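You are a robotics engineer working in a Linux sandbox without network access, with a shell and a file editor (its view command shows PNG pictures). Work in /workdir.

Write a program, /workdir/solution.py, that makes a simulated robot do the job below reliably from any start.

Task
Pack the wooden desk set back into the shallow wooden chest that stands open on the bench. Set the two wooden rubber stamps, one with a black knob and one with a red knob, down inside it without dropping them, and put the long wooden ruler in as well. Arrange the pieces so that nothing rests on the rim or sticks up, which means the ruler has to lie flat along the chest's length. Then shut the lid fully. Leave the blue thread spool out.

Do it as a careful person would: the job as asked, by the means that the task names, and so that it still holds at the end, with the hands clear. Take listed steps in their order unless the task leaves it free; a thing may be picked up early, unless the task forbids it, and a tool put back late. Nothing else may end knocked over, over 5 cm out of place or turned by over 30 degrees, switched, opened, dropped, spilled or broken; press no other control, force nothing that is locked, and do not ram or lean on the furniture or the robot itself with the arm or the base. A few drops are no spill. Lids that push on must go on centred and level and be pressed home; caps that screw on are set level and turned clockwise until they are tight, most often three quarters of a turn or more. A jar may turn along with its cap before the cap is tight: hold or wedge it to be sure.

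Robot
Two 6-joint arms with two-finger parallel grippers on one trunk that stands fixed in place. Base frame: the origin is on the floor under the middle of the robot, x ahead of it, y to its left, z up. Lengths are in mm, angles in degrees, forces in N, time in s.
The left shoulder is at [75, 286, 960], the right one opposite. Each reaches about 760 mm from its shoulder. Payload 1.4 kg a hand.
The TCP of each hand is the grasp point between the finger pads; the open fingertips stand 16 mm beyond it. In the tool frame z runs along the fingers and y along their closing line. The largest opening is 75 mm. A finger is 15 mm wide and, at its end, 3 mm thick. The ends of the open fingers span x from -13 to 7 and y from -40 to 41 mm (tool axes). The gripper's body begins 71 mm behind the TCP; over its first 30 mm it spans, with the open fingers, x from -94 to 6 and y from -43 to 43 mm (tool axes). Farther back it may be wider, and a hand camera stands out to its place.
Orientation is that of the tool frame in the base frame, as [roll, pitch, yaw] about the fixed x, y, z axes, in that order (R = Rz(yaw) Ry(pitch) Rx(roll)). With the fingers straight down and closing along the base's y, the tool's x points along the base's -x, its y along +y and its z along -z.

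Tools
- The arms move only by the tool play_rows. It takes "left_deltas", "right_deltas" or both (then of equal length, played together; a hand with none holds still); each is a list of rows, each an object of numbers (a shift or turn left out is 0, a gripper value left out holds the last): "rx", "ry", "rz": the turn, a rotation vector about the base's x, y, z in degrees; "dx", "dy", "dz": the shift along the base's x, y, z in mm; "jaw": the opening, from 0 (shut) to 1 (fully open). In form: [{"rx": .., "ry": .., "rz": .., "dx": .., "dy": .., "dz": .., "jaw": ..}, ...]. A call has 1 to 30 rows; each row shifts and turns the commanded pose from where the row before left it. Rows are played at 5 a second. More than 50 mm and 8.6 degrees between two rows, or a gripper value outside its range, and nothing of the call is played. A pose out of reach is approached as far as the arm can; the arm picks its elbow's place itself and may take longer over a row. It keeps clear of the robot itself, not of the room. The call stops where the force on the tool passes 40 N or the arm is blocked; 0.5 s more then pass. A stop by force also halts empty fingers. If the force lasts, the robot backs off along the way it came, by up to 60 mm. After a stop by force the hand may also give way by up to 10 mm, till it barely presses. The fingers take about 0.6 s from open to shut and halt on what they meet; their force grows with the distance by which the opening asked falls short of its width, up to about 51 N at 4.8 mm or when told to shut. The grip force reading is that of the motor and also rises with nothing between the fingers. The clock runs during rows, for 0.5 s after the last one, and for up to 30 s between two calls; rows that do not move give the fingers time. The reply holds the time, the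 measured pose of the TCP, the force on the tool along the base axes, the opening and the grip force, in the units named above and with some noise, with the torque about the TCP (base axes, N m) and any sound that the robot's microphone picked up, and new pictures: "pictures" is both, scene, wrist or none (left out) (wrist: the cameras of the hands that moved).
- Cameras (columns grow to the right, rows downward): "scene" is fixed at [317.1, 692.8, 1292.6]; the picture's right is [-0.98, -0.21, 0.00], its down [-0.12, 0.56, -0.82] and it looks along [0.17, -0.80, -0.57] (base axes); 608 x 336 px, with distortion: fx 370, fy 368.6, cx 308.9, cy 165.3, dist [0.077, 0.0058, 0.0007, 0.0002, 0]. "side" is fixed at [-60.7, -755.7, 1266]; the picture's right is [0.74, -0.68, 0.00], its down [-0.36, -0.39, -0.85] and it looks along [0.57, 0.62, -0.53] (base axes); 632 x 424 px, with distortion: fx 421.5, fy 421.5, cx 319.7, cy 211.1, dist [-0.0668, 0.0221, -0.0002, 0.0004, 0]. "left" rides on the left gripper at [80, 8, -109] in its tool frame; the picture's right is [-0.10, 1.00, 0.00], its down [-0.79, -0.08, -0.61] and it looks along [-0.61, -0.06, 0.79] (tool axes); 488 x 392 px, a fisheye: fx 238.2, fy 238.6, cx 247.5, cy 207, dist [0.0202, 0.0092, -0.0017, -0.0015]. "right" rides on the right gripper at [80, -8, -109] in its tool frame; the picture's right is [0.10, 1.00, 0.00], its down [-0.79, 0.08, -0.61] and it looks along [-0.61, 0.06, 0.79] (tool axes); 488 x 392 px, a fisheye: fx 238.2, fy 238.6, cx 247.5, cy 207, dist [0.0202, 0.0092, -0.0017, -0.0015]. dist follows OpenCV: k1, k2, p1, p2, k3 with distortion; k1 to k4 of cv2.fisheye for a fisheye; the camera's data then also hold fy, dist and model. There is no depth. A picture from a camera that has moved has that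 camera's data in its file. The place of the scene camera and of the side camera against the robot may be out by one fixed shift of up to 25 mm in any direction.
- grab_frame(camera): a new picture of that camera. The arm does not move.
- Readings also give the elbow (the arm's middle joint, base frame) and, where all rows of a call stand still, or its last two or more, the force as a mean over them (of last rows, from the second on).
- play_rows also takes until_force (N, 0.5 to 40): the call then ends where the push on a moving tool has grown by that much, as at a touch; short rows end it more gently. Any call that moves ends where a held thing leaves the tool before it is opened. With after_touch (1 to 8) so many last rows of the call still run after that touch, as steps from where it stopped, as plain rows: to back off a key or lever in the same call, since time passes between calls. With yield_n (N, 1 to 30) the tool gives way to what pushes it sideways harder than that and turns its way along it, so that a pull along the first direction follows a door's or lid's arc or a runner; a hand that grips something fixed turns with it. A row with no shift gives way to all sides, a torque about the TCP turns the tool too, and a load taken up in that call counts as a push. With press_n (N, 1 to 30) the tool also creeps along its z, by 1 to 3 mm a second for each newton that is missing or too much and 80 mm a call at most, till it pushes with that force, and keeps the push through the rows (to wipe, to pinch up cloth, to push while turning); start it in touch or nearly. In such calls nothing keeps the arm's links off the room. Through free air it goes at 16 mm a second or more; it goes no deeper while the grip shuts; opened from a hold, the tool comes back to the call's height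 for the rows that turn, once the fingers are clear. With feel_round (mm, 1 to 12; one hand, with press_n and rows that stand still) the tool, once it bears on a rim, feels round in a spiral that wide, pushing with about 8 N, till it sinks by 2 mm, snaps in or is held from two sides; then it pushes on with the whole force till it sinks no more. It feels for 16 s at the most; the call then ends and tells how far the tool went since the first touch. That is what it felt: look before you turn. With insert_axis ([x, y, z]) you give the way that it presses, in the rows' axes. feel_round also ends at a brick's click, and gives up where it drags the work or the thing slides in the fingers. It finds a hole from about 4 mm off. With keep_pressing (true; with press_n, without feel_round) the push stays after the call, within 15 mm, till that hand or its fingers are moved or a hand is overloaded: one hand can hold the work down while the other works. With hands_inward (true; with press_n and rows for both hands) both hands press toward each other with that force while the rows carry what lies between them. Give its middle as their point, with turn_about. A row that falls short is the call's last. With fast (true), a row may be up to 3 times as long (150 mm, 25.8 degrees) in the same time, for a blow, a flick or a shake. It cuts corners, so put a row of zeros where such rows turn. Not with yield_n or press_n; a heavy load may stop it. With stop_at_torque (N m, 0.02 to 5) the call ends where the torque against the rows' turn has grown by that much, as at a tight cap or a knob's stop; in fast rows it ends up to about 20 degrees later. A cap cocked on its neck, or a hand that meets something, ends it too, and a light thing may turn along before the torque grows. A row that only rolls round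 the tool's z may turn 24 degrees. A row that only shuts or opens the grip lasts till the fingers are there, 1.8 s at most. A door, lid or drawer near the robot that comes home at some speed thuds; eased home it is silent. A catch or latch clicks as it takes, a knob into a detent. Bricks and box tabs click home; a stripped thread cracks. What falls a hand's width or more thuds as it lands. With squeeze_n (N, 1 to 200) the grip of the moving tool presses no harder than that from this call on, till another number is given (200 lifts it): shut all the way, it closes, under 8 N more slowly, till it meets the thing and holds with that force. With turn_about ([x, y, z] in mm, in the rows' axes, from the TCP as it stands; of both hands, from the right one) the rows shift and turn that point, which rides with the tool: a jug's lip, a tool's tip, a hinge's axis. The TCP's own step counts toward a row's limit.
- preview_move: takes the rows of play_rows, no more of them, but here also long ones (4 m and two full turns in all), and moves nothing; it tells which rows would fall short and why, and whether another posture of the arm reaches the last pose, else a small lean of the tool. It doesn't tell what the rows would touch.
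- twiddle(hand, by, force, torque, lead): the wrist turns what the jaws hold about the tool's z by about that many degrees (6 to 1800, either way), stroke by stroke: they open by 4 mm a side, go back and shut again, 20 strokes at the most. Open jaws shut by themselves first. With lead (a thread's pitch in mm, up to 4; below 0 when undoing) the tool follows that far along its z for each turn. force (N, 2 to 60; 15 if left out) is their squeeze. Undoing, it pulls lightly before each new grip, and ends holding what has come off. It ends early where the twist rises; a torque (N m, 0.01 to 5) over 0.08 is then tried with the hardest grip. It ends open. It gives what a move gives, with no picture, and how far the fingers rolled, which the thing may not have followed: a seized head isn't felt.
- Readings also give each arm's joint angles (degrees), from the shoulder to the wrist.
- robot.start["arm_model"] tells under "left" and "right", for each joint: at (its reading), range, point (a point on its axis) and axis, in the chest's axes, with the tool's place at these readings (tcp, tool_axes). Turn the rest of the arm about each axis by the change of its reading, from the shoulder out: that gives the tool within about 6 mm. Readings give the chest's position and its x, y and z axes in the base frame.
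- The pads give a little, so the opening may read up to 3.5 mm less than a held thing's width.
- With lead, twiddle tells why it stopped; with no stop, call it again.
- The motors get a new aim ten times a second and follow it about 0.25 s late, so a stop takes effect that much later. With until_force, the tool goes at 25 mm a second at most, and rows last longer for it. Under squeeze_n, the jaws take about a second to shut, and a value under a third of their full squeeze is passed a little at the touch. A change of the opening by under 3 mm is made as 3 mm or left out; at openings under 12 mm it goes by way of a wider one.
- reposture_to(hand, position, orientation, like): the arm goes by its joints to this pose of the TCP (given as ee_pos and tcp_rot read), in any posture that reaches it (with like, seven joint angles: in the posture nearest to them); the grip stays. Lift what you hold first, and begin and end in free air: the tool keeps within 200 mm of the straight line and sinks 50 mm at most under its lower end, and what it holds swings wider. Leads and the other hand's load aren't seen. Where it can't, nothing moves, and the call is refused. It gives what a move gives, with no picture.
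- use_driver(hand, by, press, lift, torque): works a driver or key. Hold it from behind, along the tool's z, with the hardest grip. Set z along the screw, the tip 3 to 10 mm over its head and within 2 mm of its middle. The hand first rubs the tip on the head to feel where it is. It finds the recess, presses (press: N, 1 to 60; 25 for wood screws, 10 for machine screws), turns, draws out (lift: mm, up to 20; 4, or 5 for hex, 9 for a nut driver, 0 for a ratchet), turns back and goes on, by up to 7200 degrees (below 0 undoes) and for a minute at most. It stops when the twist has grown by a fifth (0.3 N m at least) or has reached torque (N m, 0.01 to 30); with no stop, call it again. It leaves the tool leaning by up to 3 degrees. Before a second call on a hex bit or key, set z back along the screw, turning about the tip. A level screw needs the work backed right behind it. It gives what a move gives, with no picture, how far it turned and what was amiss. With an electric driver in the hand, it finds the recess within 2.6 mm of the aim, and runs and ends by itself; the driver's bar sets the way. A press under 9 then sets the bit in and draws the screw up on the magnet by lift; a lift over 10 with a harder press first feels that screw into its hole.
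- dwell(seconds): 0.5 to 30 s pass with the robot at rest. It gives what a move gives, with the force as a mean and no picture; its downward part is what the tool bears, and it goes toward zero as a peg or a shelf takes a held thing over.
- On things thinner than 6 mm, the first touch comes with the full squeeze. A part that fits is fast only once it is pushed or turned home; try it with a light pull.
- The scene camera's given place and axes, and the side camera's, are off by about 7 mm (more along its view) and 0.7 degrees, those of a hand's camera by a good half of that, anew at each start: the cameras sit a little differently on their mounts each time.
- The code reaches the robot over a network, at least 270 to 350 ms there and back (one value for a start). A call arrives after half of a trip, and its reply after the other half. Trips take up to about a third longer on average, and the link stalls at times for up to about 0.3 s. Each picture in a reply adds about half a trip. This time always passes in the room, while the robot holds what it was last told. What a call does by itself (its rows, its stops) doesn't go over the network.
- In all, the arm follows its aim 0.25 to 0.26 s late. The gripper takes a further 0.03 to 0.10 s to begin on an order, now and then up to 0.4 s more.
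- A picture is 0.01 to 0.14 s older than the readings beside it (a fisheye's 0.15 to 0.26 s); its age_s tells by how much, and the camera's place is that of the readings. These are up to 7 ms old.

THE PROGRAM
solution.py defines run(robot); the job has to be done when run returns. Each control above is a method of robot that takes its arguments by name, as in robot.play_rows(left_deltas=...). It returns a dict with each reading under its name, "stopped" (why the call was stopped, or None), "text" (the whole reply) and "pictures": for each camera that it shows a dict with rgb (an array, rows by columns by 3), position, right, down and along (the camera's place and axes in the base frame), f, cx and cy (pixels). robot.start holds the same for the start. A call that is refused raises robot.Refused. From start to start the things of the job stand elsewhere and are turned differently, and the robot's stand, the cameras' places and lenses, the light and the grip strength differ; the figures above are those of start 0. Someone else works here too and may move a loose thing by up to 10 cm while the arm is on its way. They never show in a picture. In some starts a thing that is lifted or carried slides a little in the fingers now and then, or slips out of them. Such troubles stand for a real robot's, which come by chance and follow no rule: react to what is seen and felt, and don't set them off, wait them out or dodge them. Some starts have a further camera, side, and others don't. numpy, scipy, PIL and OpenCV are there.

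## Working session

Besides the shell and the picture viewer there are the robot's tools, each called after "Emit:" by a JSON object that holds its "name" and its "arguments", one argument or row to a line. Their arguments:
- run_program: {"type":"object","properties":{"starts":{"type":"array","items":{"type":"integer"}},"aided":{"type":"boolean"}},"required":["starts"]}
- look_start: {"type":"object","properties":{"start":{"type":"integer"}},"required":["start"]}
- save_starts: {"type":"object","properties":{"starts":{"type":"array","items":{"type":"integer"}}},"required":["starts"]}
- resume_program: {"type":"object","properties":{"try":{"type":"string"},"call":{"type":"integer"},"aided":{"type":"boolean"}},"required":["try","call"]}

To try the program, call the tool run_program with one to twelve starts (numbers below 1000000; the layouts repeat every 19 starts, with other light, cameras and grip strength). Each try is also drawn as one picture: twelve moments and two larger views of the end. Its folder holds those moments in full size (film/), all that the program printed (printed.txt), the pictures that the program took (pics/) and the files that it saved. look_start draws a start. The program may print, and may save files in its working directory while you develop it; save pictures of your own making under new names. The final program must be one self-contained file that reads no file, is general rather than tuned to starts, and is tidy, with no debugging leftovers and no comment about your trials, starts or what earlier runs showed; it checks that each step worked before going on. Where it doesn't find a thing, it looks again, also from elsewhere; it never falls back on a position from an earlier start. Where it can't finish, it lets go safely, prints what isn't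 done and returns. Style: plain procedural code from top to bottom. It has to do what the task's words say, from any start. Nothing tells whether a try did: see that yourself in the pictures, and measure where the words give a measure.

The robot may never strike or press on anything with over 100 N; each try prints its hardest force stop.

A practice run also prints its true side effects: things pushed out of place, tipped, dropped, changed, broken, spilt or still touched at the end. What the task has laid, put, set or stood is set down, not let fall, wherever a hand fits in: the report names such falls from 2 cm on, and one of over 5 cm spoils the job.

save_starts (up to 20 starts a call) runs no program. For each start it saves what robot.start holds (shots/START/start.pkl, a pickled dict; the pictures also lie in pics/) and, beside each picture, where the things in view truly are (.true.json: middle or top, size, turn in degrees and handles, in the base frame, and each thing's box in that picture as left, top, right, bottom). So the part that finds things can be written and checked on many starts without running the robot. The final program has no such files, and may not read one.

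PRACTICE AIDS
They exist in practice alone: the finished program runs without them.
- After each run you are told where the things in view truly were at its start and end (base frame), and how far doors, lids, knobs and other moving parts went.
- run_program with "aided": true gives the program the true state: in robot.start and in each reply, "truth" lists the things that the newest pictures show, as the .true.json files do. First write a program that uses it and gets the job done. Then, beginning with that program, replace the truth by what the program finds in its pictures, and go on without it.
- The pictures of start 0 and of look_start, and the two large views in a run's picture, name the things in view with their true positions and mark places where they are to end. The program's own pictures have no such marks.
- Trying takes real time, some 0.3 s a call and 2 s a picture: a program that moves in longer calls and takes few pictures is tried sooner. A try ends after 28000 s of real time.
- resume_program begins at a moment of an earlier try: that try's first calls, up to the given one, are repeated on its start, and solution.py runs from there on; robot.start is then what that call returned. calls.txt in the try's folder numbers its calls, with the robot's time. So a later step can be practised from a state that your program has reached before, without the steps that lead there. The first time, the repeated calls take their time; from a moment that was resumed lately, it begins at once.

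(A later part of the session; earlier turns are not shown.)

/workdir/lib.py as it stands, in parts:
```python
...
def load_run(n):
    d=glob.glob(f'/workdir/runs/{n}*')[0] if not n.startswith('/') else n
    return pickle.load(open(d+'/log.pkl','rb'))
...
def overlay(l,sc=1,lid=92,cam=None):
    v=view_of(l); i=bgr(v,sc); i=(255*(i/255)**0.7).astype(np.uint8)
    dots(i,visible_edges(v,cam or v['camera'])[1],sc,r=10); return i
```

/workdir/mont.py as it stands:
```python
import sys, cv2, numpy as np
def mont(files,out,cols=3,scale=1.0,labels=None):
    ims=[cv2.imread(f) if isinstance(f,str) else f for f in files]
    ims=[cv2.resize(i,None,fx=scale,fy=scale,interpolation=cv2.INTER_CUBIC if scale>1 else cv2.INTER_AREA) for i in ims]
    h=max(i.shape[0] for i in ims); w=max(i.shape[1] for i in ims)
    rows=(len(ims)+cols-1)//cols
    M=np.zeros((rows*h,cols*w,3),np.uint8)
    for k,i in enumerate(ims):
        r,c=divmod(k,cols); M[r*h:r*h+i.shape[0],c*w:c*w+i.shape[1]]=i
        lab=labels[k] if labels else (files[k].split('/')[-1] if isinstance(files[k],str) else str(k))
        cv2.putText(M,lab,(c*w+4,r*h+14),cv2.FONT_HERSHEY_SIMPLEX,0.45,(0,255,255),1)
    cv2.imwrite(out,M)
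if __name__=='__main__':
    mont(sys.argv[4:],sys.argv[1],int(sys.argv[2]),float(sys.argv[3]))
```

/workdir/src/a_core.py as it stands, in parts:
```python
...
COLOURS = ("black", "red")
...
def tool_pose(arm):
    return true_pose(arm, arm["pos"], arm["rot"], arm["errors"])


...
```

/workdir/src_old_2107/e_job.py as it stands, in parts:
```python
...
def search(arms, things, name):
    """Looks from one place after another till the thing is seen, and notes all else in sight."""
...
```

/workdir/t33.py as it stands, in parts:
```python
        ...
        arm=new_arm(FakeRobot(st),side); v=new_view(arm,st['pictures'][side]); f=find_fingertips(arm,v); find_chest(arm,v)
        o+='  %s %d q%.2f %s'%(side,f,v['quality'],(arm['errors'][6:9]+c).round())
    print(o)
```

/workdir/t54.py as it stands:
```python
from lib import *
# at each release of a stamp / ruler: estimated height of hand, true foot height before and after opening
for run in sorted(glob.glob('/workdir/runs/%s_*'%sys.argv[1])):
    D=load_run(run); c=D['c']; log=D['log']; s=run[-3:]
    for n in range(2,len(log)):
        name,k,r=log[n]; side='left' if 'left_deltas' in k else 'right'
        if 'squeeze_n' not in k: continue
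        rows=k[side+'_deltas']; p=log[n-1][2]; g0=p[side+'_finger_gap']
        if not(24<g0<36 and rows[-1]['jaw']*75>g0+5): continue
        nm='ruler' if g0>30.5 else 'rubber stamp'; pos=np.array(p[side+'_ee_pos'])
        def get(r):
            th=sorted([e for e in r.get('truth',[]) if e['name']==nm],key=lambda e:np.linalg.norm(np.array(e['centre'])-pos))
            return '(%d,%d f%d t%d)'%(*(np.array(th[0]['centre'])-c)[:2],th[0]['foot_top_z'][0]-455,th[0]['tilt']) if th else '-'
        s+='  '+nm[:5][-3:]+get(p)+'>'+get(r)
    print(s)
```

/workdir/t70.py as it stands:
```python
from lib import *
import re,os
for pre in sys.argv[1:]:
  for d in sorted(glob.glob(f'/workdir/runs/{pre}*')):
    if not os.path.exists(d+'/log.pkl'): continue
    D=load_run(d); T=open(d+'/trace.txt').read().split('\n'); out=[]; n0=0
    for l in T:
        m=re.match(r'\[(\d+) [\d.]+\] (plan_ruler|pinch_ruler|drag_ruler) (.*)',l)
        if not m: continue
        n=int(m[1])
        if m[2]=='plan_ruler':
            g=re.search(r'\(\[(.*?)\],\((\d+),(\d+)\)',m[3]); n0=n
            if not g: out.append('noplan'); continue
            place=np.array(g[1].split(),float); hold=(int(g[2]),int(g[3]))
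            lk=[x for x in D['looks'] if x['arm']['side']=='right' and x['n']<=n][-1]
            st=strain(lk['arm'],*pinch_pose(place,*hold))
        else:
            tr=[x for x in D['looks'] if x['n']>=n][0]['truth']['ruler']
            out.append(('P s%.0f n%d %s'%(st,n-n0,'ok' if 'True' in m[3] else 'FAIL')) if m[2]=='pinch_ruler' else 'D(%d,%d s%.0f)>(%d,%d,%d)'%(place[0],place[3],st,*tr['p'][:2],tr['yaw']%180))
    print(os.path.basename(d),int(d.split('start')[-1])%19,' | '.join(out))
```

View /workdir/runs/028_start182/film.png

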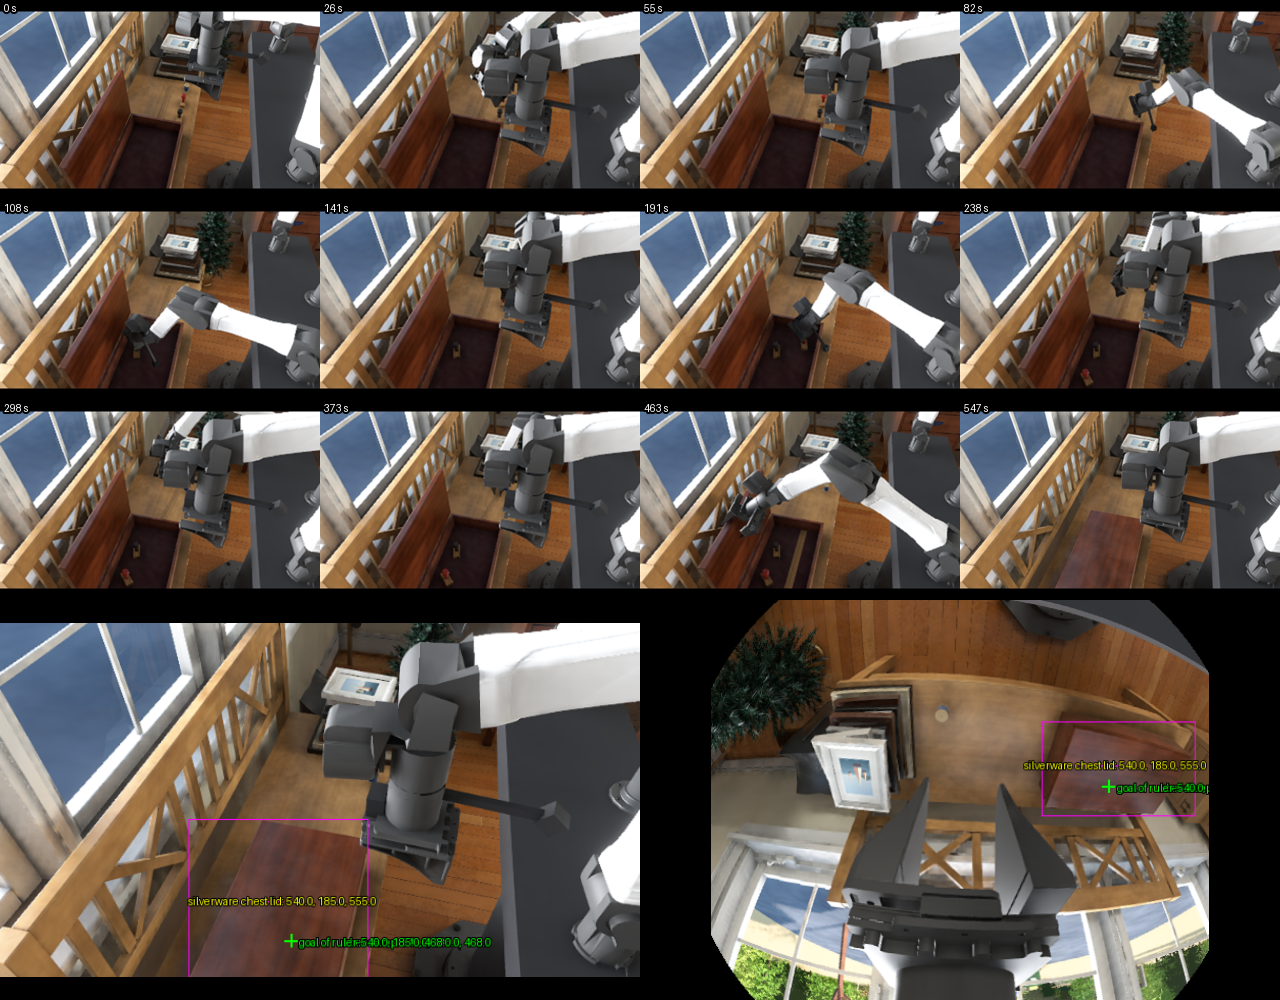

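```bash
cd /workdir && python t70.py 028 && python t54.py 028 2>&1 | tail -12; cat t63.py
```

```text
028_start154 2 D(-5,75 s-16)>(-14,-401,89) | D(-50,90 s-20)>(-48,-399,89) | P s-20 n11 ok
028_start158 6 D(25,82 s-30)>(23,-397,83) | P s-30 n16 ok
028_start165 13 D(-55,90 s-20)>(-53,-412,89) | P s-17 n12 ok
028_start167 15 P s-32 n13 ok
028_start172 1 D(-25,90 s-20)>(-23,-418,89) | P s-20 n12 ok | P s-12 n6 FAIL
028_start174 3 D(-55,90 s-15)>(-53,-409,89) | P s-13 n11 ok
028_start176 5 P s-19 n12 ok
028_start182 11 D(-30,75 s-13)>(-34,-413,84) | D(-30,75 s-13)>(-31,-404,81) | D(-30,75 s-14)>(-34,-403,80) | P s-1 n15 ok
154  bbe(-57,-135 f12 t0)>(-57,-135 f12 t0)  bbe(54,69 f12 t1)>(54,69 f12 t0)  bbe(-57,-137 f13 t2)>(-57,-138 f12 t0)  bbe(60,158 f12 t1)>(59,158 f12 t0)  ler(-15,-53 f12 t26)>(-13,-53 f12 t0)
158  bbe(55,-73 f12 t2)>(54,-73 f12 t0)  bbe(53,66 f12 t1)>(54,66 f12 t0)  ler(-47,-58 f14 t0)>(-47,-58 f12 t0)
165  bbe(54,-161 f12 t1)>(53,-161 f12 t0)  bbe(-59,-135 f12 t2)>(-59,-136 f12 t0)  bbe(57,68 f12 t1)>(58,68 f12 t0)  ler(-27,-51 f12 t20)>(-23,-50 f12 t0)
167  bbe(57,-73 f12 t2)>(56,-73 f12 t0)  bbe(57,-162 f13 t1)>(57,-160 f12 t0)  ler(-47,-49 f12 t0)>(-47,-49 f12 t0)
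172  bbe(53,-66 f17 t2)>(56,-65 f12 t0)  bbe(-64,-138 f12 t1)>(-64,-139 f12 t0)  bbe(53,71 f12 t0)>(53,71 f12 t0)  ler(-29,-49 f12 t25)>(-23,-49 f12 t0)
174  bbe(55,-162 f13 t1)>(55,-162 f12 t0)  bbe(-46,-112 f12 t1)>(-47,-113 f12 t0)  bbe(60,160 f12 t1)>(60,161 f12 t0)  ler(-18,-51 f13 t26)>(-14,-50 f12 t0)
176  bbe(61,-69 f12 t1)>(61,-70 f12 t0)  bbe(55,-161 f12 t1)>(54,-161 f12 t0)  ler(-47,-49 f12 t0)>(-47,-49 f12 t0)
182  bbe(57,-65 f13 t1)>(57,-65 f12 t0)  bbe(-60,-137 f12 t1)>(-59,-136 f12 t0)  bbe(56,73 f12 t1)>(56,73 f12 t0)  ler(-44,-66 f12 t26)>(-41,-66 f12 t0)
from lib import *
D=load_run(sys.argv[1]); L=D['log']; a,b=int(sys.argv[2]),int(sys.argv[3])
for j in range(a-1,min(b,len(L))):
    nm,k,r=L[j]; side='left' if 'left_deltas' in k else 'right'
    arm=dict([l for l in D['looks'] if l['arm']['side']==side and l['n']<=j+1][-1]['arm']); take_readings(arm,r); pos,rot=tool_pose(arm)
    rows=k[side+'_deltas']; cmd=np.array([[x.get(q,0) for q in('dx','dy','dz','rx','ry','rz')] for x in rows]).sum(0)
    low=min((pos+TIP*rot[:,2]+sg*arm['gap']/2*rot[:,1] for sg in(-1,1)),key=lambda p:p[2]-(p[0]<0)*0+p[0])
    lid=[e['now'] for e in r.get('truth',[]) if e['name']=='silverware chest lid']; s=''
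    if lid:
        corner=HINGE+turn(lid[0]*Y)@(LID_MIDDLE+LID_HALF*[-1,0,-1]); along=unit(rot[:,2]*[1,0,1])
        s='tip in lid frame %s'%((low-corner)@turn(lid[0]*Y))[[0,2]]
    print(j+1,cmd[:3],'low',low,'lean %d'%np.degrees(np.arctan2(rot[0,2],-rot[2,2])),'gap',arm['gap'],'F',np.array(r[side+'_ft_force']),lid,s,'THUD'*('thud' in r['text']))
```

```bash
cd /workdir && grep -v "    go" runs/028_start172/trace.txt | awk '/plan_ruler/{f=1} f' | cut -c1-210 | head -60
```

```text
[96 217.2] plan_ruler right  0 -> ([ -25. -402.    0.   90.],(100,20),-24,20) at [-256.8 -512.5  532.4] gap 56.5
[102 233.6]   look#22 right [  38.4 -428.8   90.8] q 0.79 inn [0.1 0.2 0.1] gap 74.6 bl(56,-65,12 y-77 t0) re(53,71,12 y-57 t0) ru(0,-425,0 y-90 t0) lid 92.0
[102 233.6] find_ruler right 1.71/0.00 [  -0.  -432.2    0.    90. ] -> [   2.  -430.2    0.    90.3] 
[104 238.5]   look#23 right [  39.3 -428.8   32.8] q 0.69 inn [-0.3 -0.   0.1] gap 74.6 bl(56,-65,12 y-77 t0) re(53,71,12 y-57 t0) ru(0,-425,0 y-90 t0) lid 92.0
[104 238.5] find_ruler right 1.62/0.00 [   2.  -430.2    0.    90.3] -> [   1.  -430.2    0.    90.3] 
[112 255.0] land_at_ruler right   -> True at [  21.2 -429.4   16.7] gap 74.6
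[114 260.9] drag_ruler right  [ -25. -402.    0.   90.] -> None at [   5.8 -399.6   33.2] gap 74.6
[117 267.2]   look#24 right [ -61.7 -400.3  211. ] q 0.73 inn [0.  0.1 0.1] gap 74.6 bl(56,-65,12 y-77 t0) re(53,71,12 y-57 t0) ru(-23,-418,0 y-91 t0) lid 92.0
[117 267.2] find_ruler right 1.60/0.00 None -> [ -22.  -422.2    0.    89.3] 
[117 267.2] plan_ruler right  1 -> ([ -22.  -422.2    0.    89.3],(80,15),-28,25) at [ -61.7 -400.3  211. ] gap 74.6
[121 279.0]   look#25 right [ -10.9 -506.8   85.2] q 0.00 inn [ 0.  -0.1  0.1] gap 59.4 bl(56,-65,12 y-77 t0) re(53,71,12 y-57 t0) ru(-23,-418,0 y-91 t0) lid 92.0
[121 279.0] find_ruler right 1.24/0.00 [ -22.  -422.2    0.    89.3] -> [ -22.1 -427.2    0.    89. ] 
[124 285.6]   look#26 right [  -8.2 -511.8   28.1] q 0.00 inn [-0.1 -0.  -0.1] gap 59.4 bl(56,-65,12 y-77 t0) re(53,71,12 y-57 t0) ru(-23,-418,0 y-91 t0) lid 92.0
[124 285.6] find_ruler right 0.95/0.00 [ -22.1 -427.2    0.    89. ] -> [ -21.  -427.2    0.    89.3] 
[126 291.1] land_at_ruler right   -> True at [ -21.  -512.6   15.9] gap 59.4
[129 296.4] pinch_ruler right  (80,15) -> True at [ -22.3 -512.4   17.6] gap 33.0
[135 310.2]   look#27 right [ -34.6 -114.4  147.4] q 0.69 inn [ 0.7 -0.1 -0.3] gap 33.0 bl(56,-65,12 y-77 t0) re(53,71,12 y-57 t0) ru(-27,-26,120 y-91 t25) lid 92.0
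[138 323.3] lower right [ -34.5 -139.3   37.7] R -> None at [ -33.2 -137.3   36.3] gap 33.0
[138 323.3] carry right [ -34.5 -139.3   37.7] R ((0,25,110),(0,25,60),(0,0,14)) -> True at [ -33.2 -137.3   36.3] gap 33.0
[141 330.2]   look#28 right [ -34.6 -143.2  160. ] q 0.64 inn [-0.  -0.1 -0. ] gap 44.2 bl(56,-65,12 y-77 t0) re(53,71,12 y-57 t0) ru(-23,-49,12 y-88 t0) lid 92.0
[141 330.2] find_ruler right 0.75/0.00 [-28.  -55.2  23.7  90. ] -> [ -20.4 -190.7   13.5   90. ] 
[141 330.2] plan_ruler right  0 -> ([ -20.4 -190.7   13.5   90. ],(100,30),-52,5) at [ -34.6 -143.2  160. ] gap 44.2
[147 344.3]   look#29 right [  -5.9 -295.6   99.1] q 0.78 inn [-0.3 -0.1  0.3] gap 60.3 bl(56,-65,12 y-77 t0) re(53,71,12 y-57 t0) ru(-23,-49,12 y-88 t0) lid 92.0
[147 344.3] find_ruler right 0.00/0.00 [ -20.4 -190.7   13.5   90. ] -> None 
[147 344.3] land_at_ruler right   -> False at [  -5.9 -295.6   99.1] gap 60.3
[147 344.3] pinch_ruler right  (100,30) -> False at [  -5.9 -295.6   99.1] gap 60.3
[150 350.6]   look#30 right [ -10.8 -296.9  163.6] q 0.78 inn [-0.1 -0.5 -0.1] gap 60.3 bl(56,-65,12 y-77 t0) re(53,71,12 y-57 t0) ru(-23,-49,12 y-88 t0) lid 92.0
[150 350.6] find_ruler right 0.05/0.00 [ -20.4 -190.7   13.5   90. ] -> None 
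[153 358.7]   look#31 right [ -63.1 -397.2  211.5] q 0.72 inn [ 0.   0.1 -0.1] gap 60.3 bl(56,-65,12 y-77 t0) re(53,71,12 y-57 t0) ru(-23,-49,12 y-88 t0) lid 92.0
[153 358.7] find_ruler right 0.30/0.00 None -> None 
[155 366.1]   look#32 right [ -26.4 -139.4  220.9] q 0.74 inn [-0.2 -0.  -0.1] gap 60.3 bl(56,-65,12 y-77 t0) re(53,71,12 y-57 t0) ru(-23,-49,12 y-88 t0) lid 92.0
[155 366.1] find_ruler right 1.39/0.00 None -> [-22.4 -44.8  13.5  92. ] 
[156 368.7]   look#33 right [ -26.5 -139.3  220.9] q 0.74 inn [-0.1  0.  -0. ] gap 60.3 bl(56,-65,12 y-77 t0) re(53,71,12 y-57 t0) ru(-23,-49,12 y-88 t0) lid 92.0
[156 368.7] find_stamp right 0.45/0.45 black [ 58.8 -67.8  12.9] -> None 
[156 368.7] find_stamp right 0.00/0.28 red [53.8 71.1 15.2] -> None 
[156 368.7] find_ruler right 1.39/0.28 [-22.4 -44.8  13.5  92. ] -> [-23.4 -45.8  13.5  91.7] 
[159 381.0]   look#34 left [ 15.1  61.5 220.2] q 0.81 inn [-0.5 -0.2  1.2] gap 56.1 bl(56,-65,12 y-77 t0) re(53,71,12 y-57 t0) ru(-23,-49,12 y-88 t0) lid 92.0
[159 381.0] find_stamp left 0.40/0.45 black [ 58.8 -67.8  12.9] -> [ 56.  -68.3  13.2] 
[159 381.0] find_stamp left 0.70/0.60 red [53.8 71.1 15.2] -> [55.6 69.1 14.8] 
[159 381.0] plan_fork  -> (left,R,70.0) 
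[163 390.1]   look#35 left [ 88.1  68.6 400.3] q 0.66 inn [-2.   2.  -1.1] gap 75.0 bl(56,-65,12 y-77 t0) re(53,71,12 y-57 t0) ru(-23,-49,12 y-88 t0) lid 92.0
[166 395.6]   look#36 left [139.3  67.2 403.8] q 0.74 inn [-0.5  0.3  0.3] gap 75.0 bl(56,-65,12 y-77 t0) re(53,71,12 y-57 t0) ru(-23,-49,12 y-88 t0) lid 92.0
[170 403.5] straddle_lid left R 70.0 -> True at [151.3  66.6 332.4] gap 75.0
[207 468.7] lower_lid left R 70.0 -> None at [-100.9   69.2  184.1] gap 62.7
[211 481.7] press_lid left 70.0 -> -0.1 at [-92.2  71.1 172.8] gap 19.8
[212 484.9] END bl(56,-65,12 y-77 t0) re(53,71,12 y-57 t0) ru(-23,-49,12 y-88 t0) lid -0.0
```

```bash
cd /workdir && grep -v "    go" runs/028_start182/trace.txt | awk '/plan_ruler/{f=1} f' | cut -c1-200 | head -36; cat t71.py
```

```text
[91 221.1] plan_ruler right  0 -> ([ -30. -402.    0.   75.],(100,25),-24,30) at [-257.6 -522.6  531.6] gap 55.9
[97 237.5]   look#22 right [  32.3 -433.1   89.5] q 0.75 inn [0.4 0.3 0.5] gap 75.1 bl(57,-65,12 y-74 t0) re(56,73,12 y-45 t0) ru(0,-425,0 y-90 t0) lid 92.0
[97 237.5] find_ruler right 1.27/0.00 [  -3.  -435.2    0.    90.3] -> [  -2.  -435.2    0.    90.3] 
[100 245.7] land_at_ruler right   -> True at [  16.3 -434.9   14.3] gap 75.1
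[101 249.3] MOVED ruler [   0. -425.] [ -28. -415.] -94.0
[102 252.2] drag_ruler right  [ -30. -402.    0.   75.] -> None at [  -0.7 -402.8   34.1] gap 75.1
[105 259.2]   look#23 right [ -56.3 -398.2  219.9] q 0.63 inn [0.4 0.4 0.3] gap 75.1 bl(57,-65,12 y-74 t0) re(56,73,12 y-45 t0) ru(-34,-413,0 y-96 t0) lid 92.0
[105 259.2] find_ruler right 1.55/0.00 None -> [ -33.7 -420.6    0.    84.6] 
[105 259.2] plan_ruler right  1 -> ([ -30. -402.    0.   75.],(100,25),-24,30) at [ -56.3 -398.2  219.9] gap 75.1
[109 269.7]   look#24 right [ -32.  -417.2   87.6] q 0.73 inn [ 0.6  0.4 -0. ] gap 75.1 bl(57,-65,12 y-74 t0) re(56,73,12 y-45 t0) ru(-34,-413,0 y-96 t0) lid 92.0
[109 269.7] find_ruler right 1.52/0.00 [ -33.7 -420.6    0.    84.6] -> [ -36.8 -421.3    0.    84.6] 
[111 274.8]   look#25 right [ -30.9 -417.1   31.6] q 0.71 inn [0.3 0.3 0.1] gap 75.1 bl(57,-65,12 y-74 t0) re(56,73,12 y-45 t0) ru(-34,-413,0 y-96 t0) lid 92.0
[111 274.8] find_ruler right 1.02/0.00 [ -36.8 -421.3    0.    84.6] -> [ -37.9 -421.2    0.    84.6] 
[113 281.0] land_at_ruler right   -> True at [ -43.4 -419.3   20.1] gap 74.7
[115 286.6] drag_ruler right  [ -30. -402.    0.   75.] -> None at [ -30.6 -401.2   30.7] gap 75.1
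[118 293.5]   look#26 right [ -58.7 -397.9  216.7] q 0.61 inn [ 0.2 -0.6 -0.1] gap 75.1 bl(57,-65,12 y-74 t0) re(56,73,12 y-45 t0) ru(-31,-404,0 y-99 t0) lid 92.0
[118 293.5] find_ruler right 1.52/0.00 None -> [ -30.5 -409.7    0.    81.3] 
[118 293.5] plan_ruler right  2 -> ([ -30. -402.    0.   75.],(100,25),-24,30) at [ -58.7 -397.9  216.7] gap 75.1
[122 304.5]   look#27 right [  -0.  -409.5   87.3] q 0.64 inn [ 0.5  0.2 -0. ] gap 75.1 bl(57,-65,12 y-74 t0) re(56,73,12 y-45 t0) ru(-31,-404,0 y-99 t0) lid 92.0
[122 304.5] find_ruler right 1.43/0.00 [ -30.5 -409.7    0.    81.3] -> [ -32.8 -409.3    0.    81.3] 
[124 309.6]   look#28 right [   3.5 -409.9   29.9] q 0.55 inn [0.3 0.1 0.1] gap 75.1 bl(57,-65,12 y-74 t0) re(56,73,12 y-45 t0) ru(-31,-404,0 y-99 t0) lid 92.0
[124 309.6] find_ruler right 1.04/0.00 [ -32.8 -409.3    0.    81.3] -> [ -34.2 -409.1    0.    81.7] 
[127 317.4] land_at_ruler right   -> True at [ -15.8 -412.6   16.2] gap 75.1
[129 322.8] drag_ruler right  [ -30. -402.    0.   75.] -> None at [  -0.2 -404.1   34. ] gap 75.1
[132 329.5]   look#29 right [ -61.3 -397.4  215.1] q 0.62 inn [ 0.1 -0.3 -0.2] gap 75.1 bl(57,-65,12 y-74 t0) re(56,73,12 y-45 t0) ru(-34,-403,0 y-100 t0) lid 92.0
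[132 329.5] find_ruler right 1.51/0.00 None -> [ -32.7 -407.5    0.    81. ] 
[132 329.5] plan_ruler right  3 -> ([ -32.7 -407.5    0.    81. ],(100,25),-32,25) at [ -61.3 -397.4  215.1] gap 75.1
[136 341.4]   look#30 right [ -34.8 -515.2   85.8] q 0.00 inn [ 1.  -0.4  0.3] gap 60.3 bl(57,-65,12 y-74 t0) re(56,73,12 y-45 t0) ru(-34,-403,0 y-100 t0) lid 92.0
[136 341.4] find_ruler right 1.10/0.00 [ -32.7 -407.5    0.    81. ] -> [ -32.8 -406.8    0.    81. ] 
[141 357.9]   look#31 right [ -35.1 -512.6   27.6] q 0.00 inn [-0.   0.   0.1] gap 60.3 bl(57,-65,12 y-74 t0) re(56,73,12 y-45 t0) ru(-34,-403,0 y-100 t0) lid 92.0
[141 357.9] find_ruler right 0.71/0.00 [ -32.8 -406.8    0.    81. ] -> [ -27.8 -407.7    0.    80.3] 
[144 370.4] land_at_ruler right   -> True at [ -50.7 -512.6   12.9] gap 60.3
[147 377.7] pinch_ruler right  (100,25) -> True at [ -42.3 -514.1   18.3] gap 32.9
[153 394.7]   look#32 right [ -36.7 -135.3  147.1] q 0.64 inn [1.1 0.3 0.1] gap 32.9 bl(57,-65,12 y-74 t0) re(56,73,12 y-45 t0) ru(-28,-30,120 y-91 t26) lid 92.0
[156 407.9] lower right [ -38.1 -162.    36.8] R -> None at [ -38.9 -163.5   29.7] gap 32.9
[156 407.9] carry right [ -38.1 -162.    36.8] R ((0,25,110),(0,25,60),(0,0,14)) -> True at [ -38.9 -163.5   29.7] gap 32.9
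from lib import *
D=load_run(sys.argv[1]); ims=[]
for i in map(int,sys.argv[2:]):
    l=D['looks'][i]; v=view_of(l); tr=l['truth']['ruler']; true=np.r_[tr['p'][:2],0,tr['yaw']%180]
    r=find_ruler(l['arm'],v,true); im=overlay(l,1); print(i,true,r,v.get('dbg'))
    for ru,col in((true,(0,0,255)),(r,(255,0,0))):
        if ru is None: continue
        for s in(-17,17): dots(im,project(v,v['camera'],ruler_line(ru)+s*turn(ru[3]*Z)@Y+3*Z),1,col,12)
    ims.append(im)
cv2.imwrite('v/a.png',cv2.resize(np.hstack(ims),None,fx=1.3,fy=1.3,interpolation=cv2.INTER_CUBIC))
```

```bash
cd /workdir && cat > t75.py <<'EOF'
from lib import *
import os,re
rows=[]
for d in sorted(glob.glob('/workdir/runs/0[12]*')):
    if not os.path.exists(d+'/log.pkl') or int(os.path.basename(d)[:3])<14: continue
    D=load_run(d); s=''; L=D['looks']
    for i,l in enumerate(L):
        if l['caller']!='line_up' or not 15<l['arm']['gap']<40 or i==0: continue
        pos,rot=tool_pose(l['arm']); t=l['truth']
        if l['arm']['gap']<30:
            n=min((c for c in COLOURS if c in t),key=lambda c:np.linalg.norm(t[c]['p'][:2]-pos[:2]))
            s+=' S(%d,%d,%d t%d g%.0f)'%(*(t[n]['p'][:2]-pos[:2]),t[n]['foot']+60-pos[2],t[n]['tilt'],l['arm']['gap'])
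        else:
            rel=(t['ruler']['p']-pos)
            s+=' R(%d,%d,%d t%d)'%(*rel,t['ruler']['tilt'])
    print(os.path.basename(d)[:3],os.path.basename(d)[9:],s)
EOF
python t75.py | cut -c1-150
```

```text
014 105 
014 106 
014 107 
014 108 
014 109 
014 110 
014 111 
014 112 
014 113 
014 114 
014 115 
014 116 
016 106 
016 108 
016 117 
016 118 
016 119 
016 120 
016 121 
016 122 
016 123 
016 124 
016 125 
016 126 
019 117 
019 118 
019 119 
019 121 
019 122 
019 124 
019 125 
019 126 
019 127 
019 128 
019 129 
019 130 
022 117 
022 120 
022 124 
022 125 
022 127 
022 129 
023 125  S(2,-2,1 t0 g28) S(3,-1,-4 t2 g28) S(3,-1,-1 t0 g28) R(9,102,-19 t30)
023 129  S(1,-2,-2 t1 g28) S(-1,0,1 t1 g28) R(2,38,-15 t1)
023 131  S(0,0,0 t1 g27) S(-2,-1,-3 t2 g27) S(1,-2,-1 t0 g28) R(7,109,-22 t24)
023 132  S(1,1,2 t1 g27) S(-1,-3,2 t1 g27) S(-4,0,-1 t1 g27) R(3,65,-17 t14)
023 133  S(0,0,-4 t1 g28) S(-2,-1,-4 t1 g28) S(-1,-2,0 t1 g28) R(6,42,-12 t30)
023 134 
023 135  S(0,-1,-5 t2 g28) S(0,-1,-4 t1 g28) S(-3,0,0 t1 g27) S(1,-2,-4 t1 g28) R(6,103,-18 t24)
023 136  S(-2,-1,0 t1 g27) S(-2,-2,0 t2 g27) S(-1,-1,3 t0 g27) R(4,66,-15 t24)
023 144  S(-3,2,0 t2 g27) S(2,-1,-3 t2 g28) S(1,-2,-2 t0 g28)
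023 146  S(-2,-1,-4 t1 g28) S(-2,-2,0 t2 g28) S(-10,2,0 t0 g27) R(5,64,-17 t20)
026 125  S(0,1,-1 t1 g28) S(0,0,0 t4 g27) S(-2,-1,0 t1 g28) R(10,106,-17 t30)
026 129  S(2,-1,-3 t1 g28) S(0,0,2 t2 g28) R(1,47,-16 t0)
026 134  S(8,4,0 t0 g28) S(2,3,0 t0 g28) S(0,-2,-1 t2 g28) S(0,0,-2 t1 g28) R(6,106,-16 t20)
026 139  S(0,-3,-1 t1 g28) S(-1,-4,0 t2 g27) R(0,64,-16 t0)
026 144  S(2,-2,2 t1 g28) S(3,-1,-2 t2 g28) S(1,-1,-4 t1 g28) R(11,107,-17 t30)
026 148  S(-1,-2,-1 t1 g28) S(-1,0,0 t1 g28) R(1,45,-16 t1)
026 153  S(12,1,1 t2 g28) S(9,2,1 t2 g28) S(1,0,-2 t1 g28) S(-2,0,-2 t1 g28) R(6,87,-16 t25)
026 163  S(1,0,0 t1 g28) S(3,-1,0 t1 g27) S(0,-1,-3 t1 g28) R(10,107,-18 t30)
028 154  S(0,-1,-4 t1 g28) S(-1,-1,-3 t0 g28) S(0,-2,-5 t3 g28) S(3,-1,-2 t1 g28) R(8,102,-19 t25)
028 158  S(-1,-3,-3 t2 g28) S(0,-5,-2 t1 g28) R(-1,35,-14 t1)
028 165  S(-1,-2,-2 t2 g28) S(0,-2,-2 t1 g28) S(-2,-2,0 t0 g28) R(4,64,-17 t20)
028 167  S(0,-3,-3 t2 g28) S(0,0,1 t1 g28) R(0,46,-16 t1)
028 172  S(-3,3,0 t2 g28) S(-1,-2,0 t1 g28) S(-3,0,-1 t1 g28) R(7,88,-17 t25)
028 174  S(0,-2,-3 t1 g28) S(-1,-3,0 t2 g28) S(4,0,0 t1 g28) R(6,64,-16 t25)
028 176  S(3,-2,-2 t2 g28) S(0,-1,-1 t1 g28) R(0,45,-15 t0)
028 182  S(-3,5,-1 t1 g28) S(2,-1,-5 t2 g28) S(-3,2,-4 t1 g28) R(8,105,-17 t26)
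```

```bash
cd /workdir && cat > t76.py <<'EOF'
import glob,re,os,sys
import numpy as np
R={'black':[],'red':[]}
for d in sorted(glob.glob('/workdir/runs/02[3-9]*')+glob.glob('/workdir/runs/03*')):
    if not os.path.exists(d+'/trace.txt'): continue
    last=None
    for l in open(d+'/trace.txt'):
        m=re.search(r'look#(\d+) (\w+) \[(.*?)\] q ([\d.]+).*bl\((.*?) y.*re\((.*?) y',l)
        if m: last=m
        g=re.search(r'find_stamp \w+ ([\d.]+)/([\d.]+) (\w+) (None|\[.*?\]) -> (None|\[.*?\])',l)
        if g and last:
            tr=np.array(last[5 if g[3]=='black' else 6].split(','),float); cam=np.array(last[3].split(),float)
            got=None if g[5]=='None' else np.array(g[5][1:-1].split(),float)
            R[g[3]].append((os.path.basename(d),int(last[1]),float(g[1]),float(g[2]),tr,cam,got,g[4]!='None',last[2]))
for c in R:
    print(c)
    for inside in(0,1):
        r=[x for x in R[c] if (x[4][2]>6)==inside]
        ok=[x for x in r if x[6] is not None]
        print(' inside',inside,'n',len(r),'found',len(ok),'lik pct',np.percentile([x[2] for x in ok],[0,5,25,50]).round(2),'fit pct',np.percentile([x[3] for x in ok],[0,5,25,50]).round(2),'err',np.percentile([np.linalg.norm((x[6]-x[4])[:2]) for x in ok],[50,90,99,100]).round(1))
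        for x in r:
            if x[6] is None: print('   miss',x[0],x[1],x[2],x[3],x[4],x[5],x[7],x[8])
EOF
python t76.py | cut -c1-160
```

```text
black
 inside 0 n 119 found 118 lik pct [0.45 0.5  0.62 0.68] fit pct [0.48 0.49 0.57 0.63] err [ 4.8 24.5 31.9 32.2]
   miss 026_start163 9 0.52 0.4 [-100. -325.    0.] [-103.1 -324.5   62.7] True left
 inside 1 n 61 found 57 lik pct [0.31 0.38 0.44 0.53] fit pct [0.45 0.48 0.5  0.51] err [ 2.6  5.  11.8 15.8]
   miss 023_start135 34 0.19 0.29 [59. 67. 12.] [ -47.7 -146.   222.7] True right
   miss 026_start163 32 0.51 0.45 [ 61. -71.  12.] [ -70.2 -157.5  211.5] True right
   miss 028_start154 37 0.32 0.31 [54. 69. 12.] [ -48.  -145.2  222. ] True right
   miss 028_start172 33 0.45 0.45 [ 56. -65.  12.] [ -26.5 -139.3  220.9] True right
red
 inside 0 n 101 found 101 lik pct [0.31 0.38 0.52 0.67] fit pct [0.58 0.59 0.64 0.7 ] err [ 4.5  7.8  9.1 10.1]
 inside 1 n 135 found 119 lik pct [0.17 0.39 0.49 0.57] fit pct [0.53 0.58 0.62 0.65] err [ 2.2  5.2  8.7 21.2]
   miss 023_start125 41 0.64 0.5 [61. 68. 12.] [ -65.8 -156.7  215.9] True right
   miss 023_start131 29 0.0 0.27 [56. 69. 12.] [ -32.2 -133.8  221.2] True right
   miss 023_start135 34 0.19 0.29 [ 62. 158.  12.] [ -47.7 -146.   222.7] True right
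   miss 023_start136 30 0.0 0.5 [ 57. 159.  12.] [ -24.3 -120.   211. ] True right
   miss 023_start136 31 0.12 0.59 [ 57. 159.  12.] [ -4.9  67.  218.1] True left
   miss 026_start125 47 0.58 0.49 [57. 69. 12.] [ -73.  -159.   208.3] True right
   miss 026_start134 33 0.14 0.47 [57. 71. 12.] [ -31.3 -133.8  222.2] True right
   miss 026_start144 29 0.0 0.14 [57. 69. 12.] [ -70.3 -158.8  212.3] True right
   miss 026_start153 32 0.0 0.31 [55. 69. 12.] [ -31.7 -133.2  222.7] True right
   miss 026_start163 32 0.51 0.45 [56. 69. 12.] [ -70.2 -157.5  211.5] True right
   miss 028_start154 37 0.32 0.31 [ 59. 158.  12.] [ -48.  -145.2  222. ] True right
   miss 028_start165 19 0.06 0.57 [ -59. -136.   12.] [ -58.  -138.8   76.2] True left
   miss 028_start172 19 0.12 0.75 [ -64. -139.   12.] [ -66.6 -138.7   75.2] True left
   miss 028_start172 33 0.0 0.28 [53. 71. 12.] [ -26.5 -139.3  220.9] True right
   miss 028_start174 28 0.0 0.37 [ 60. 161.  12.] [ -26.1 -119.1  210.1] True right
   miss 028_start182 34 0.49 0.51 [56. 73. 12.] [ -69.1 -156.3  214.1] True right
```

```bash
cd /workdir && cat >> t76.py <<'EOF'
for c in R:
    for x in R[c]:
        if x[6] is not None and np.linalg.norm((x[6]-x[4])[:2])>10: print('big',c,x[0],x[1],x[2],x[3],x[4],x[5],x[6],x[7],x[8])
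EOF
python t76.py | grep big | cut -c1-170
```

```text
big black 023_start131 7 0.68 0.61 [-100. -325.    0.] [-100.  -327.8  147. ] [-116.3 -330.7    3. ] True left
big black 023_start131 8 0.76 0.65 [-100. -325.    0.] [-115.6 -331.7   98.7] [-114.8 -327.6    4.7] True left
big black 023_start131 9 0.69 0.73 [-100. -325.    0.] [-111.5 -329.3   62.2] [-112.4 -325.2    2.6] True left
big black 023_start134 7 0.56 0.49 [-100. -325.    0.] [-101.9 -329.2  148.6] [ -86.5 -353.2    6.7] True left
big black 023_start134 8 0.59 0.5 [-100. -325.    0.] [-105.5 -325.6  162.4] [ -85.4 -353.4    6.5] True left
big black 023_start134 11 0.57 0.48 [-100. -325.    0.] [ -99.9 -327.9  151.3] [ -88.9 -351.1    8.3] True left
big black 023_start134 12 0.57 0.49 [-100. -325.    0.] [-104.  -322.   160.6] [ -85.9 -353.2    7.1] True left
big black 023_start134 15 0.55 0.49 [-100. -325.    0.] [-101.3 -328.5  151.4] [ -87.2 -354.1    3.5] True left
big black 023_start134 16 0.58 0.49 [-100. -325.    0.] [-105.8 -322.9  160.2] [ -85.6 -353.8    6.8] True left
big black 023_start134 19 0.55 0.49 [-100. -325.    0.] [ -99.6 -327.5  151.7] [ -88.  -352.7    7.8] True left
big black 023_start134 20 0.62 0.49 [-100. -325.    0.] [-103.7 -322.7  161.4] [ -86.1 -353.3    6.9] True left
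big black 026_start125 7 0.59 0.64 [-100. -325.    0.] [-101.7 -329.1  148.1] [-116.1 -329.     2.7] True left
big black 026_start134 7 0.68 0.61 [-100. -325.    0.] [-102.3 -322.9  148.2] [-118.4 -332.9    4. ] True left
big black 026_start134 8 0.75 0.64 [-100. -325.    0.] [-120.5 -331.9   98.5] [-120.1 -328.     6. ] True left
big black 026_start134 9 0.63 0.69 [-100. -325.    0.] [-120.7 -327.6   64.5] [-119.5 -323.2    6. ] True left
big black 026_start153 7 0.7 0.63 [-100. -325.    0.] [-106.7 -320.1  145.6] [-125.8 -327.7    3.2] True left
big black 026_start153 8 0.51 0.62 [-100. -325.    0.] [-110.9 -317.3  161.7] [-126.1 -329.4    1.8] True left
big black 026_start153 9 0.61 0.63 [-100. -325.    0.] [-126.4 -331.3  150.5] [-128.1 -326.1    2.4] True left
big black 026_start153 10 0.75 0.69 [-100. -325.    0.] [-128.7 -326.    97.1] [-124.6 -326.5    3.1] True left
big black 026_start153 11 0.66 0.73 [-100. -325.    0.] [-125.3 -324.6   60.5] [-124.2 -328.4    2.5] True left
big black 026_start153 14 0.58 0.54 [ 64. -68.  12.] [ 51.9 -68.7 163.7] [ 48.2 -67.4  12.9] True left
big black 028_start172 7 0.64 0.62 [-100. -325.    0.] [-101.  -325.9  147.9] [-118.6 -331.3    3.6] True left
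big black 028_start172 8 0.72 0.65 [-100. -325.    0.] [-119.  -332.8   98.4] [-117.5 -327.7    5. ] True left
big black 028_start172 9 0.72 0.74 [-100. -325.    0.] [-111.9 -325.5   60.3] [-113.5 -321.3    0.9] True left
big black 028_start182 7 0.59 0.57 [-100. -325.    0.] [-105.2 -329.2  148.5] [ -97.4 -336.7    6. ] True left
big red 023_start144 13 0.81 0.76 [-100. -445.    0.] [-103.9 -449.9   97.4] [-107.5 -451.8   -0.7] True right
big red 026_start153 20 0.58 0.63 [ -58. -132.   12.] [ -57.6 -131.1  164.5] [ -79.  -129.2   15.5] True left
```

```bash
cd /workdir && grep "look#" runs/026_start153/trace.txt | grep left | cut -c1-100; cat > t77.py <<'EOF'
from lib import *
D=load_run(sys.argv[1]); ims=[]
for i in map(int,sys.argv[2:]):
    l=D['looks'][i]; im=overlay(l,1); cv2.putText(im,'%d q%.2f'%(i,l['view']['quality']),(5,20),0,.6,(0,255,255),1); ims.append(im); print(i,l['arm']['errors'])
while len(ims)%3: ims.append(0*ims[0])
cv2.imwrite('v/a.png',np.vstack([np.hstack(ims[k:k+3]) for k in range(0,len(ims),3)]))
EOF
python t77.py 026_start153 0 2 7 12 14 20
```

```text
[3 8.4]   look#0 left [-62.6 110.8 335.6] q 0.63 inn [-2.1 -8.9  1.3] gap 74.9 bl(-100,-325,0 y-90 t
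[5 13.3]   look#1 left [-54.2 203.  249.6] q 0.56 inn [ 1.8  1.7 -1.6] gap 74.9 bl(-100,-325,0 y-90 
[7 19.0]   look#2 left [-53.9 152.  213.3] q 0.70 inn [ 0.3  0.8 -1.6] gap 74.9 bl(-100,-325,0 y-90 
[21 59.9]   look#7 left [-106.7 -320.1  145.6] q 0.72 inn [-5.3 11.2 -4.2] gap 56.1 bl(-100,-325,0 y
[24 66.1]   look#8 left [-110.9 -317.3  161.7] q 0.72 inn [-2.4 -0.1 -0.6] gap 56.1 bl(-100,-325,0 y
[30 77.8]   look#9 left [-126.4 -331.3  150.5] q 0.71 inn [-0.4 -1.  -0.7] gap 56.1 bl(-100,-325,0 y
[36 88.8]   look#10 left [-128.7 -326.    97.1] q 0.70 inn [ 0.7 -0.4 -0. ] gap 56.1 bl(-100,-325,0 
[44 102.8]   look#11 left [-125.3 -324.6   60.5] q 0.00 inn [ 0.1 -0.2  0.2] gap 56.1 bl(-100,-325,0
[57 130.0]   look#12 left [ 56.5 -70.4 104.3] q 0.45 inn [-0.1  0.1 -0.4] gap 27.7 bl(69,-69,46 y-74
[60 137.0]   look#13 left [ 19.7 -67.8 233.8] q 0.62 inn [ 3.2 -1.3 -0.9] gap 27.7 bl(29,-65,175 y-7
[68 154.0]   look#14 left [ 51.9 -68.7 163.7] q 0.56 inn [-0.3 -0.9 -0. ] gap 55.4 bl(64,-68,12 y-73
[98 225.5]   look#20 left [ -57.6 -131.1  164.5] q 0.43 inn [-0.  -0.1  0.1] gap 55.4 bl(64,-68,12 y
[103 235.9]   look#21 left [ -61.6 -132.8  112.8] q 0.70 inn [17.4 -4.1  1.7] gap 55.4 bl(64,-68,12 
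[105 240.9]   look#22 left [ -61.6 -131.5   75.5] q 0.59 inn [ 0.1 -0.2 -0.3] gap 55.4 bl(64,-68,12 
[113 258.8]   look#23 left [ 52.3  69.8 105.9] q 0.64 inn [-3.1  0.6  0.6] gap 28.1 bl(64,-68,12 y-7
[118 269.6]   look#24 left [ 52.4  69.5 163.1] q 0.70 inn [-0.4 -1.3  0.2] gap 56.1 bl(64,-68,12 y-7
[168 395.9]   look#33 left [ 14.3  63.5 219.5] q 0.78 inn [ 0.1 -0.4  0.3] gap 56.1 bl(64,-68,12 y-7
[172 405.3]   look#34 left [ 87.   69.4 399.9] q 0.68 inn [-2.1  2.5 -1.9] gap 74.9 bl(64,-68,12 y-7
[175 411.1]   look#35 left [140.5  66.3 406.3] q 0.76 inn [-0.2 -0.2  0.5] gap 74.9 bl(64,-68,12 y-7
0 [  -2.9    0.     0.     1.6   -1.    -1.6 -537.5 -168.1 -450.6    2.2    1.5    0.8   -0.4    0.1    0.4]
2 [  -1.7   -0.1   -0.2    2.9   -0.6   -0.4 -532.7 -174.1 -454.7    3.6    1.2    1.2   -0.5   -0.4    0.4]
7 [  -1.7   -0.    -0.1    3.8   -1.     0.1 -536.4 -167.2 -455.7    3.8    1.1    1.    -0.5   -0.4    0.4]
12 [  -1.6   -0.1   -0.1    4.    -1.1    0.3 -539.4 -169.2 -457.7    3.8    1.2    1.1   -0.5   -0.4    0.4]
14 [  -2.2   -0.    -0.1    3.7   -1.3    0.1 -534.7 -166.4 -458.2    3.9    0.7    1.1   -0.7   -0.4    0.4]
20 [  -2.2   -0.    -0.1    3.7   -1.3    0.1 -534.7 -166.4 -458.2    3.9    0.7    1.1   -0.7   -0.4    0.4]
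```

View /workdir/v/a.png

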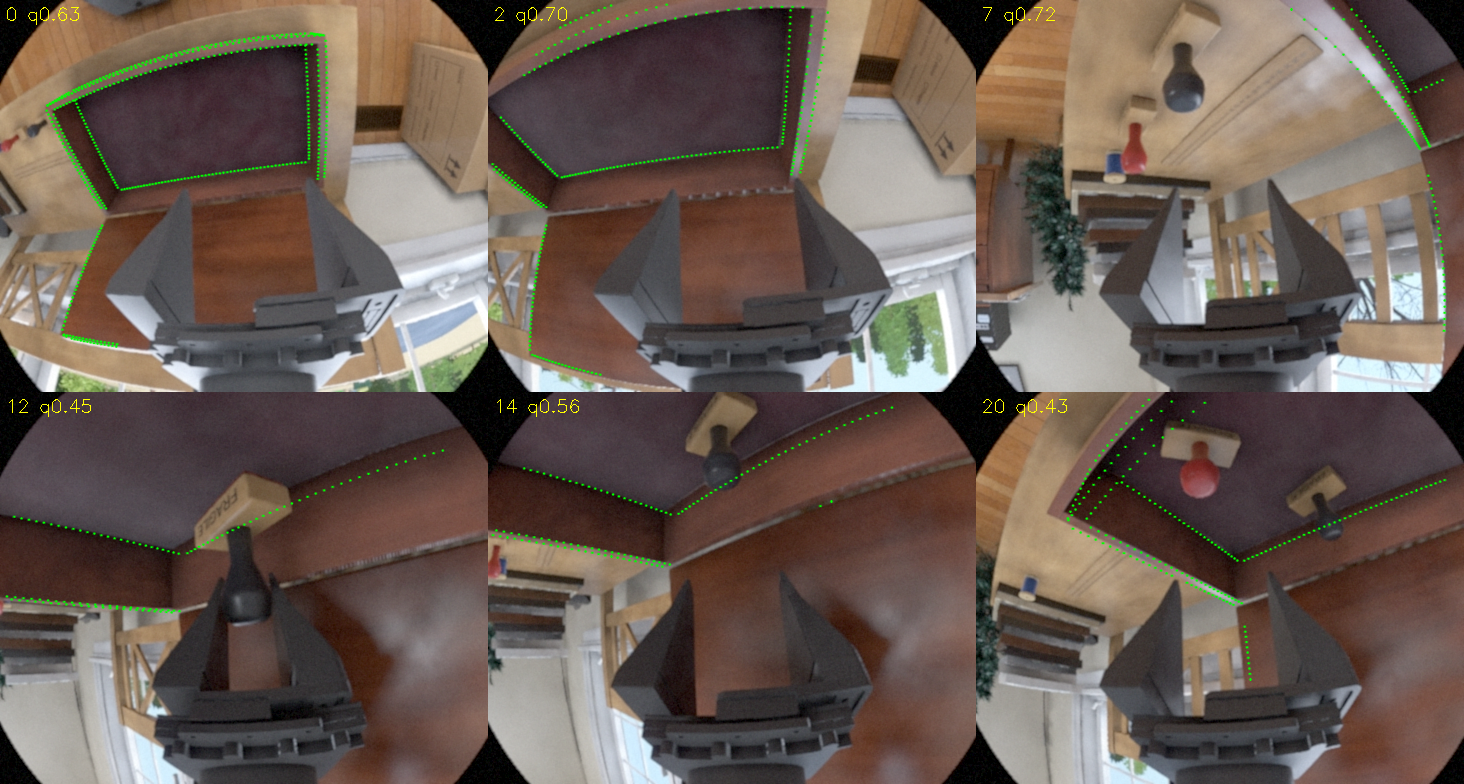

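```bash
cd /workdir && cat t67.py; cat fitg.py | head -60
```

```text
# replay of looks with the present matcher
from lib import *
import os
for pre in sys.argv[1:]:
  for d in sorted(glob.glob(f'/workdir/runs/{pre}*')):
    D=load_run(d); arms={}; out=[]; t=time.time()
    for i,l in enumerate(D['looks'][:int(os.environ.get('N',99))]):
        sd=l['arm']['side']
        if sd not in arms: arms[sd]=dict(l['arm']); continue
        a=arms[sd]; a.update({k:l['arm'][k] for k in('pos','rot','gap')})
        v=new_view(a,l['view']); p0=tool_pose(a)[0]
        q0=max(calibrated(a,v,w)[1] for w in SEARCHES)
        b,q=best_match(a,v)
        if q>FAIR_MATCH: a.update(b)
        p1=tool_pose(a)[0]; dd=p1-tool_pose(l['arm'])[0]
        if q>q0+1e-6 or np.linalg.norm(dd)>3 or q<0.5: out.append('  #%d %s %s q %.2f (plain %.2f, run %.2f) inn %s vs run %s'%(i,sd[0],p1,q,q0,l['view']['quality'],p1-p0,dd))
    print(os.path.basename(d),len(D['looks']),'%.0fs'%(time.time()-t)); print('\n'.join(out[:12]),flush=True)
from trk import *
import trk,sys
np.set_printoptions(linewidth=200,suppress=True,precision=2)
G.update(H=86,F=13.5,t=13,a1=274,b0=2,LY=236)
C={1:(540,185),2:(540,185),5:(440,35),7:(490,85),9:(540,85),12:(440,85)}
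V=[]
for s,c in C.items():
    W=views(f'007_start{s}',np.array([*c,455.])); last={}
    for v in W:
        v['s']=s
        x0=last.get(v['h'],np.zeros(6))
        best=None
        for xx in (x0,np.zeros(6),x0*[0,0,0,1,1,1]):
            c1,x,m=track(v['pic'],shift(v['c0'],xx),G,v['M'],reaches=(24,16,10,6,4,3,3))
            sc=m and (np.abs(m['r'])<2.5).mean()
            if m and (best is None or sc>best[0]): best=(sc,c1,m)
        v['c']=best[1]; v['m']=best[2]
        last[v['h']]=np.r_[v['c'][0]-v['c0'][0],rvec(v['c'][1]@v['c0'][1].T)]
        V.append(v)
pickle.dump(V,open('V.pkl','wb'))
# residual per edge
from collections import defaultdict
D=defaultdict(list)
for v in V:
    m=v['m']
    for i,k,r in zip(m['I'],m['kind'],m['r']): D[i,k].append(r)
E=boxedges((0,0,44),(270,470,88))
P,T,I=edges(G)
for k in sorted(D): print(k,P[I==k[0]].mean(0),len(D[k]),np.percentile(D[k],[10,25,50,75,90]))
```

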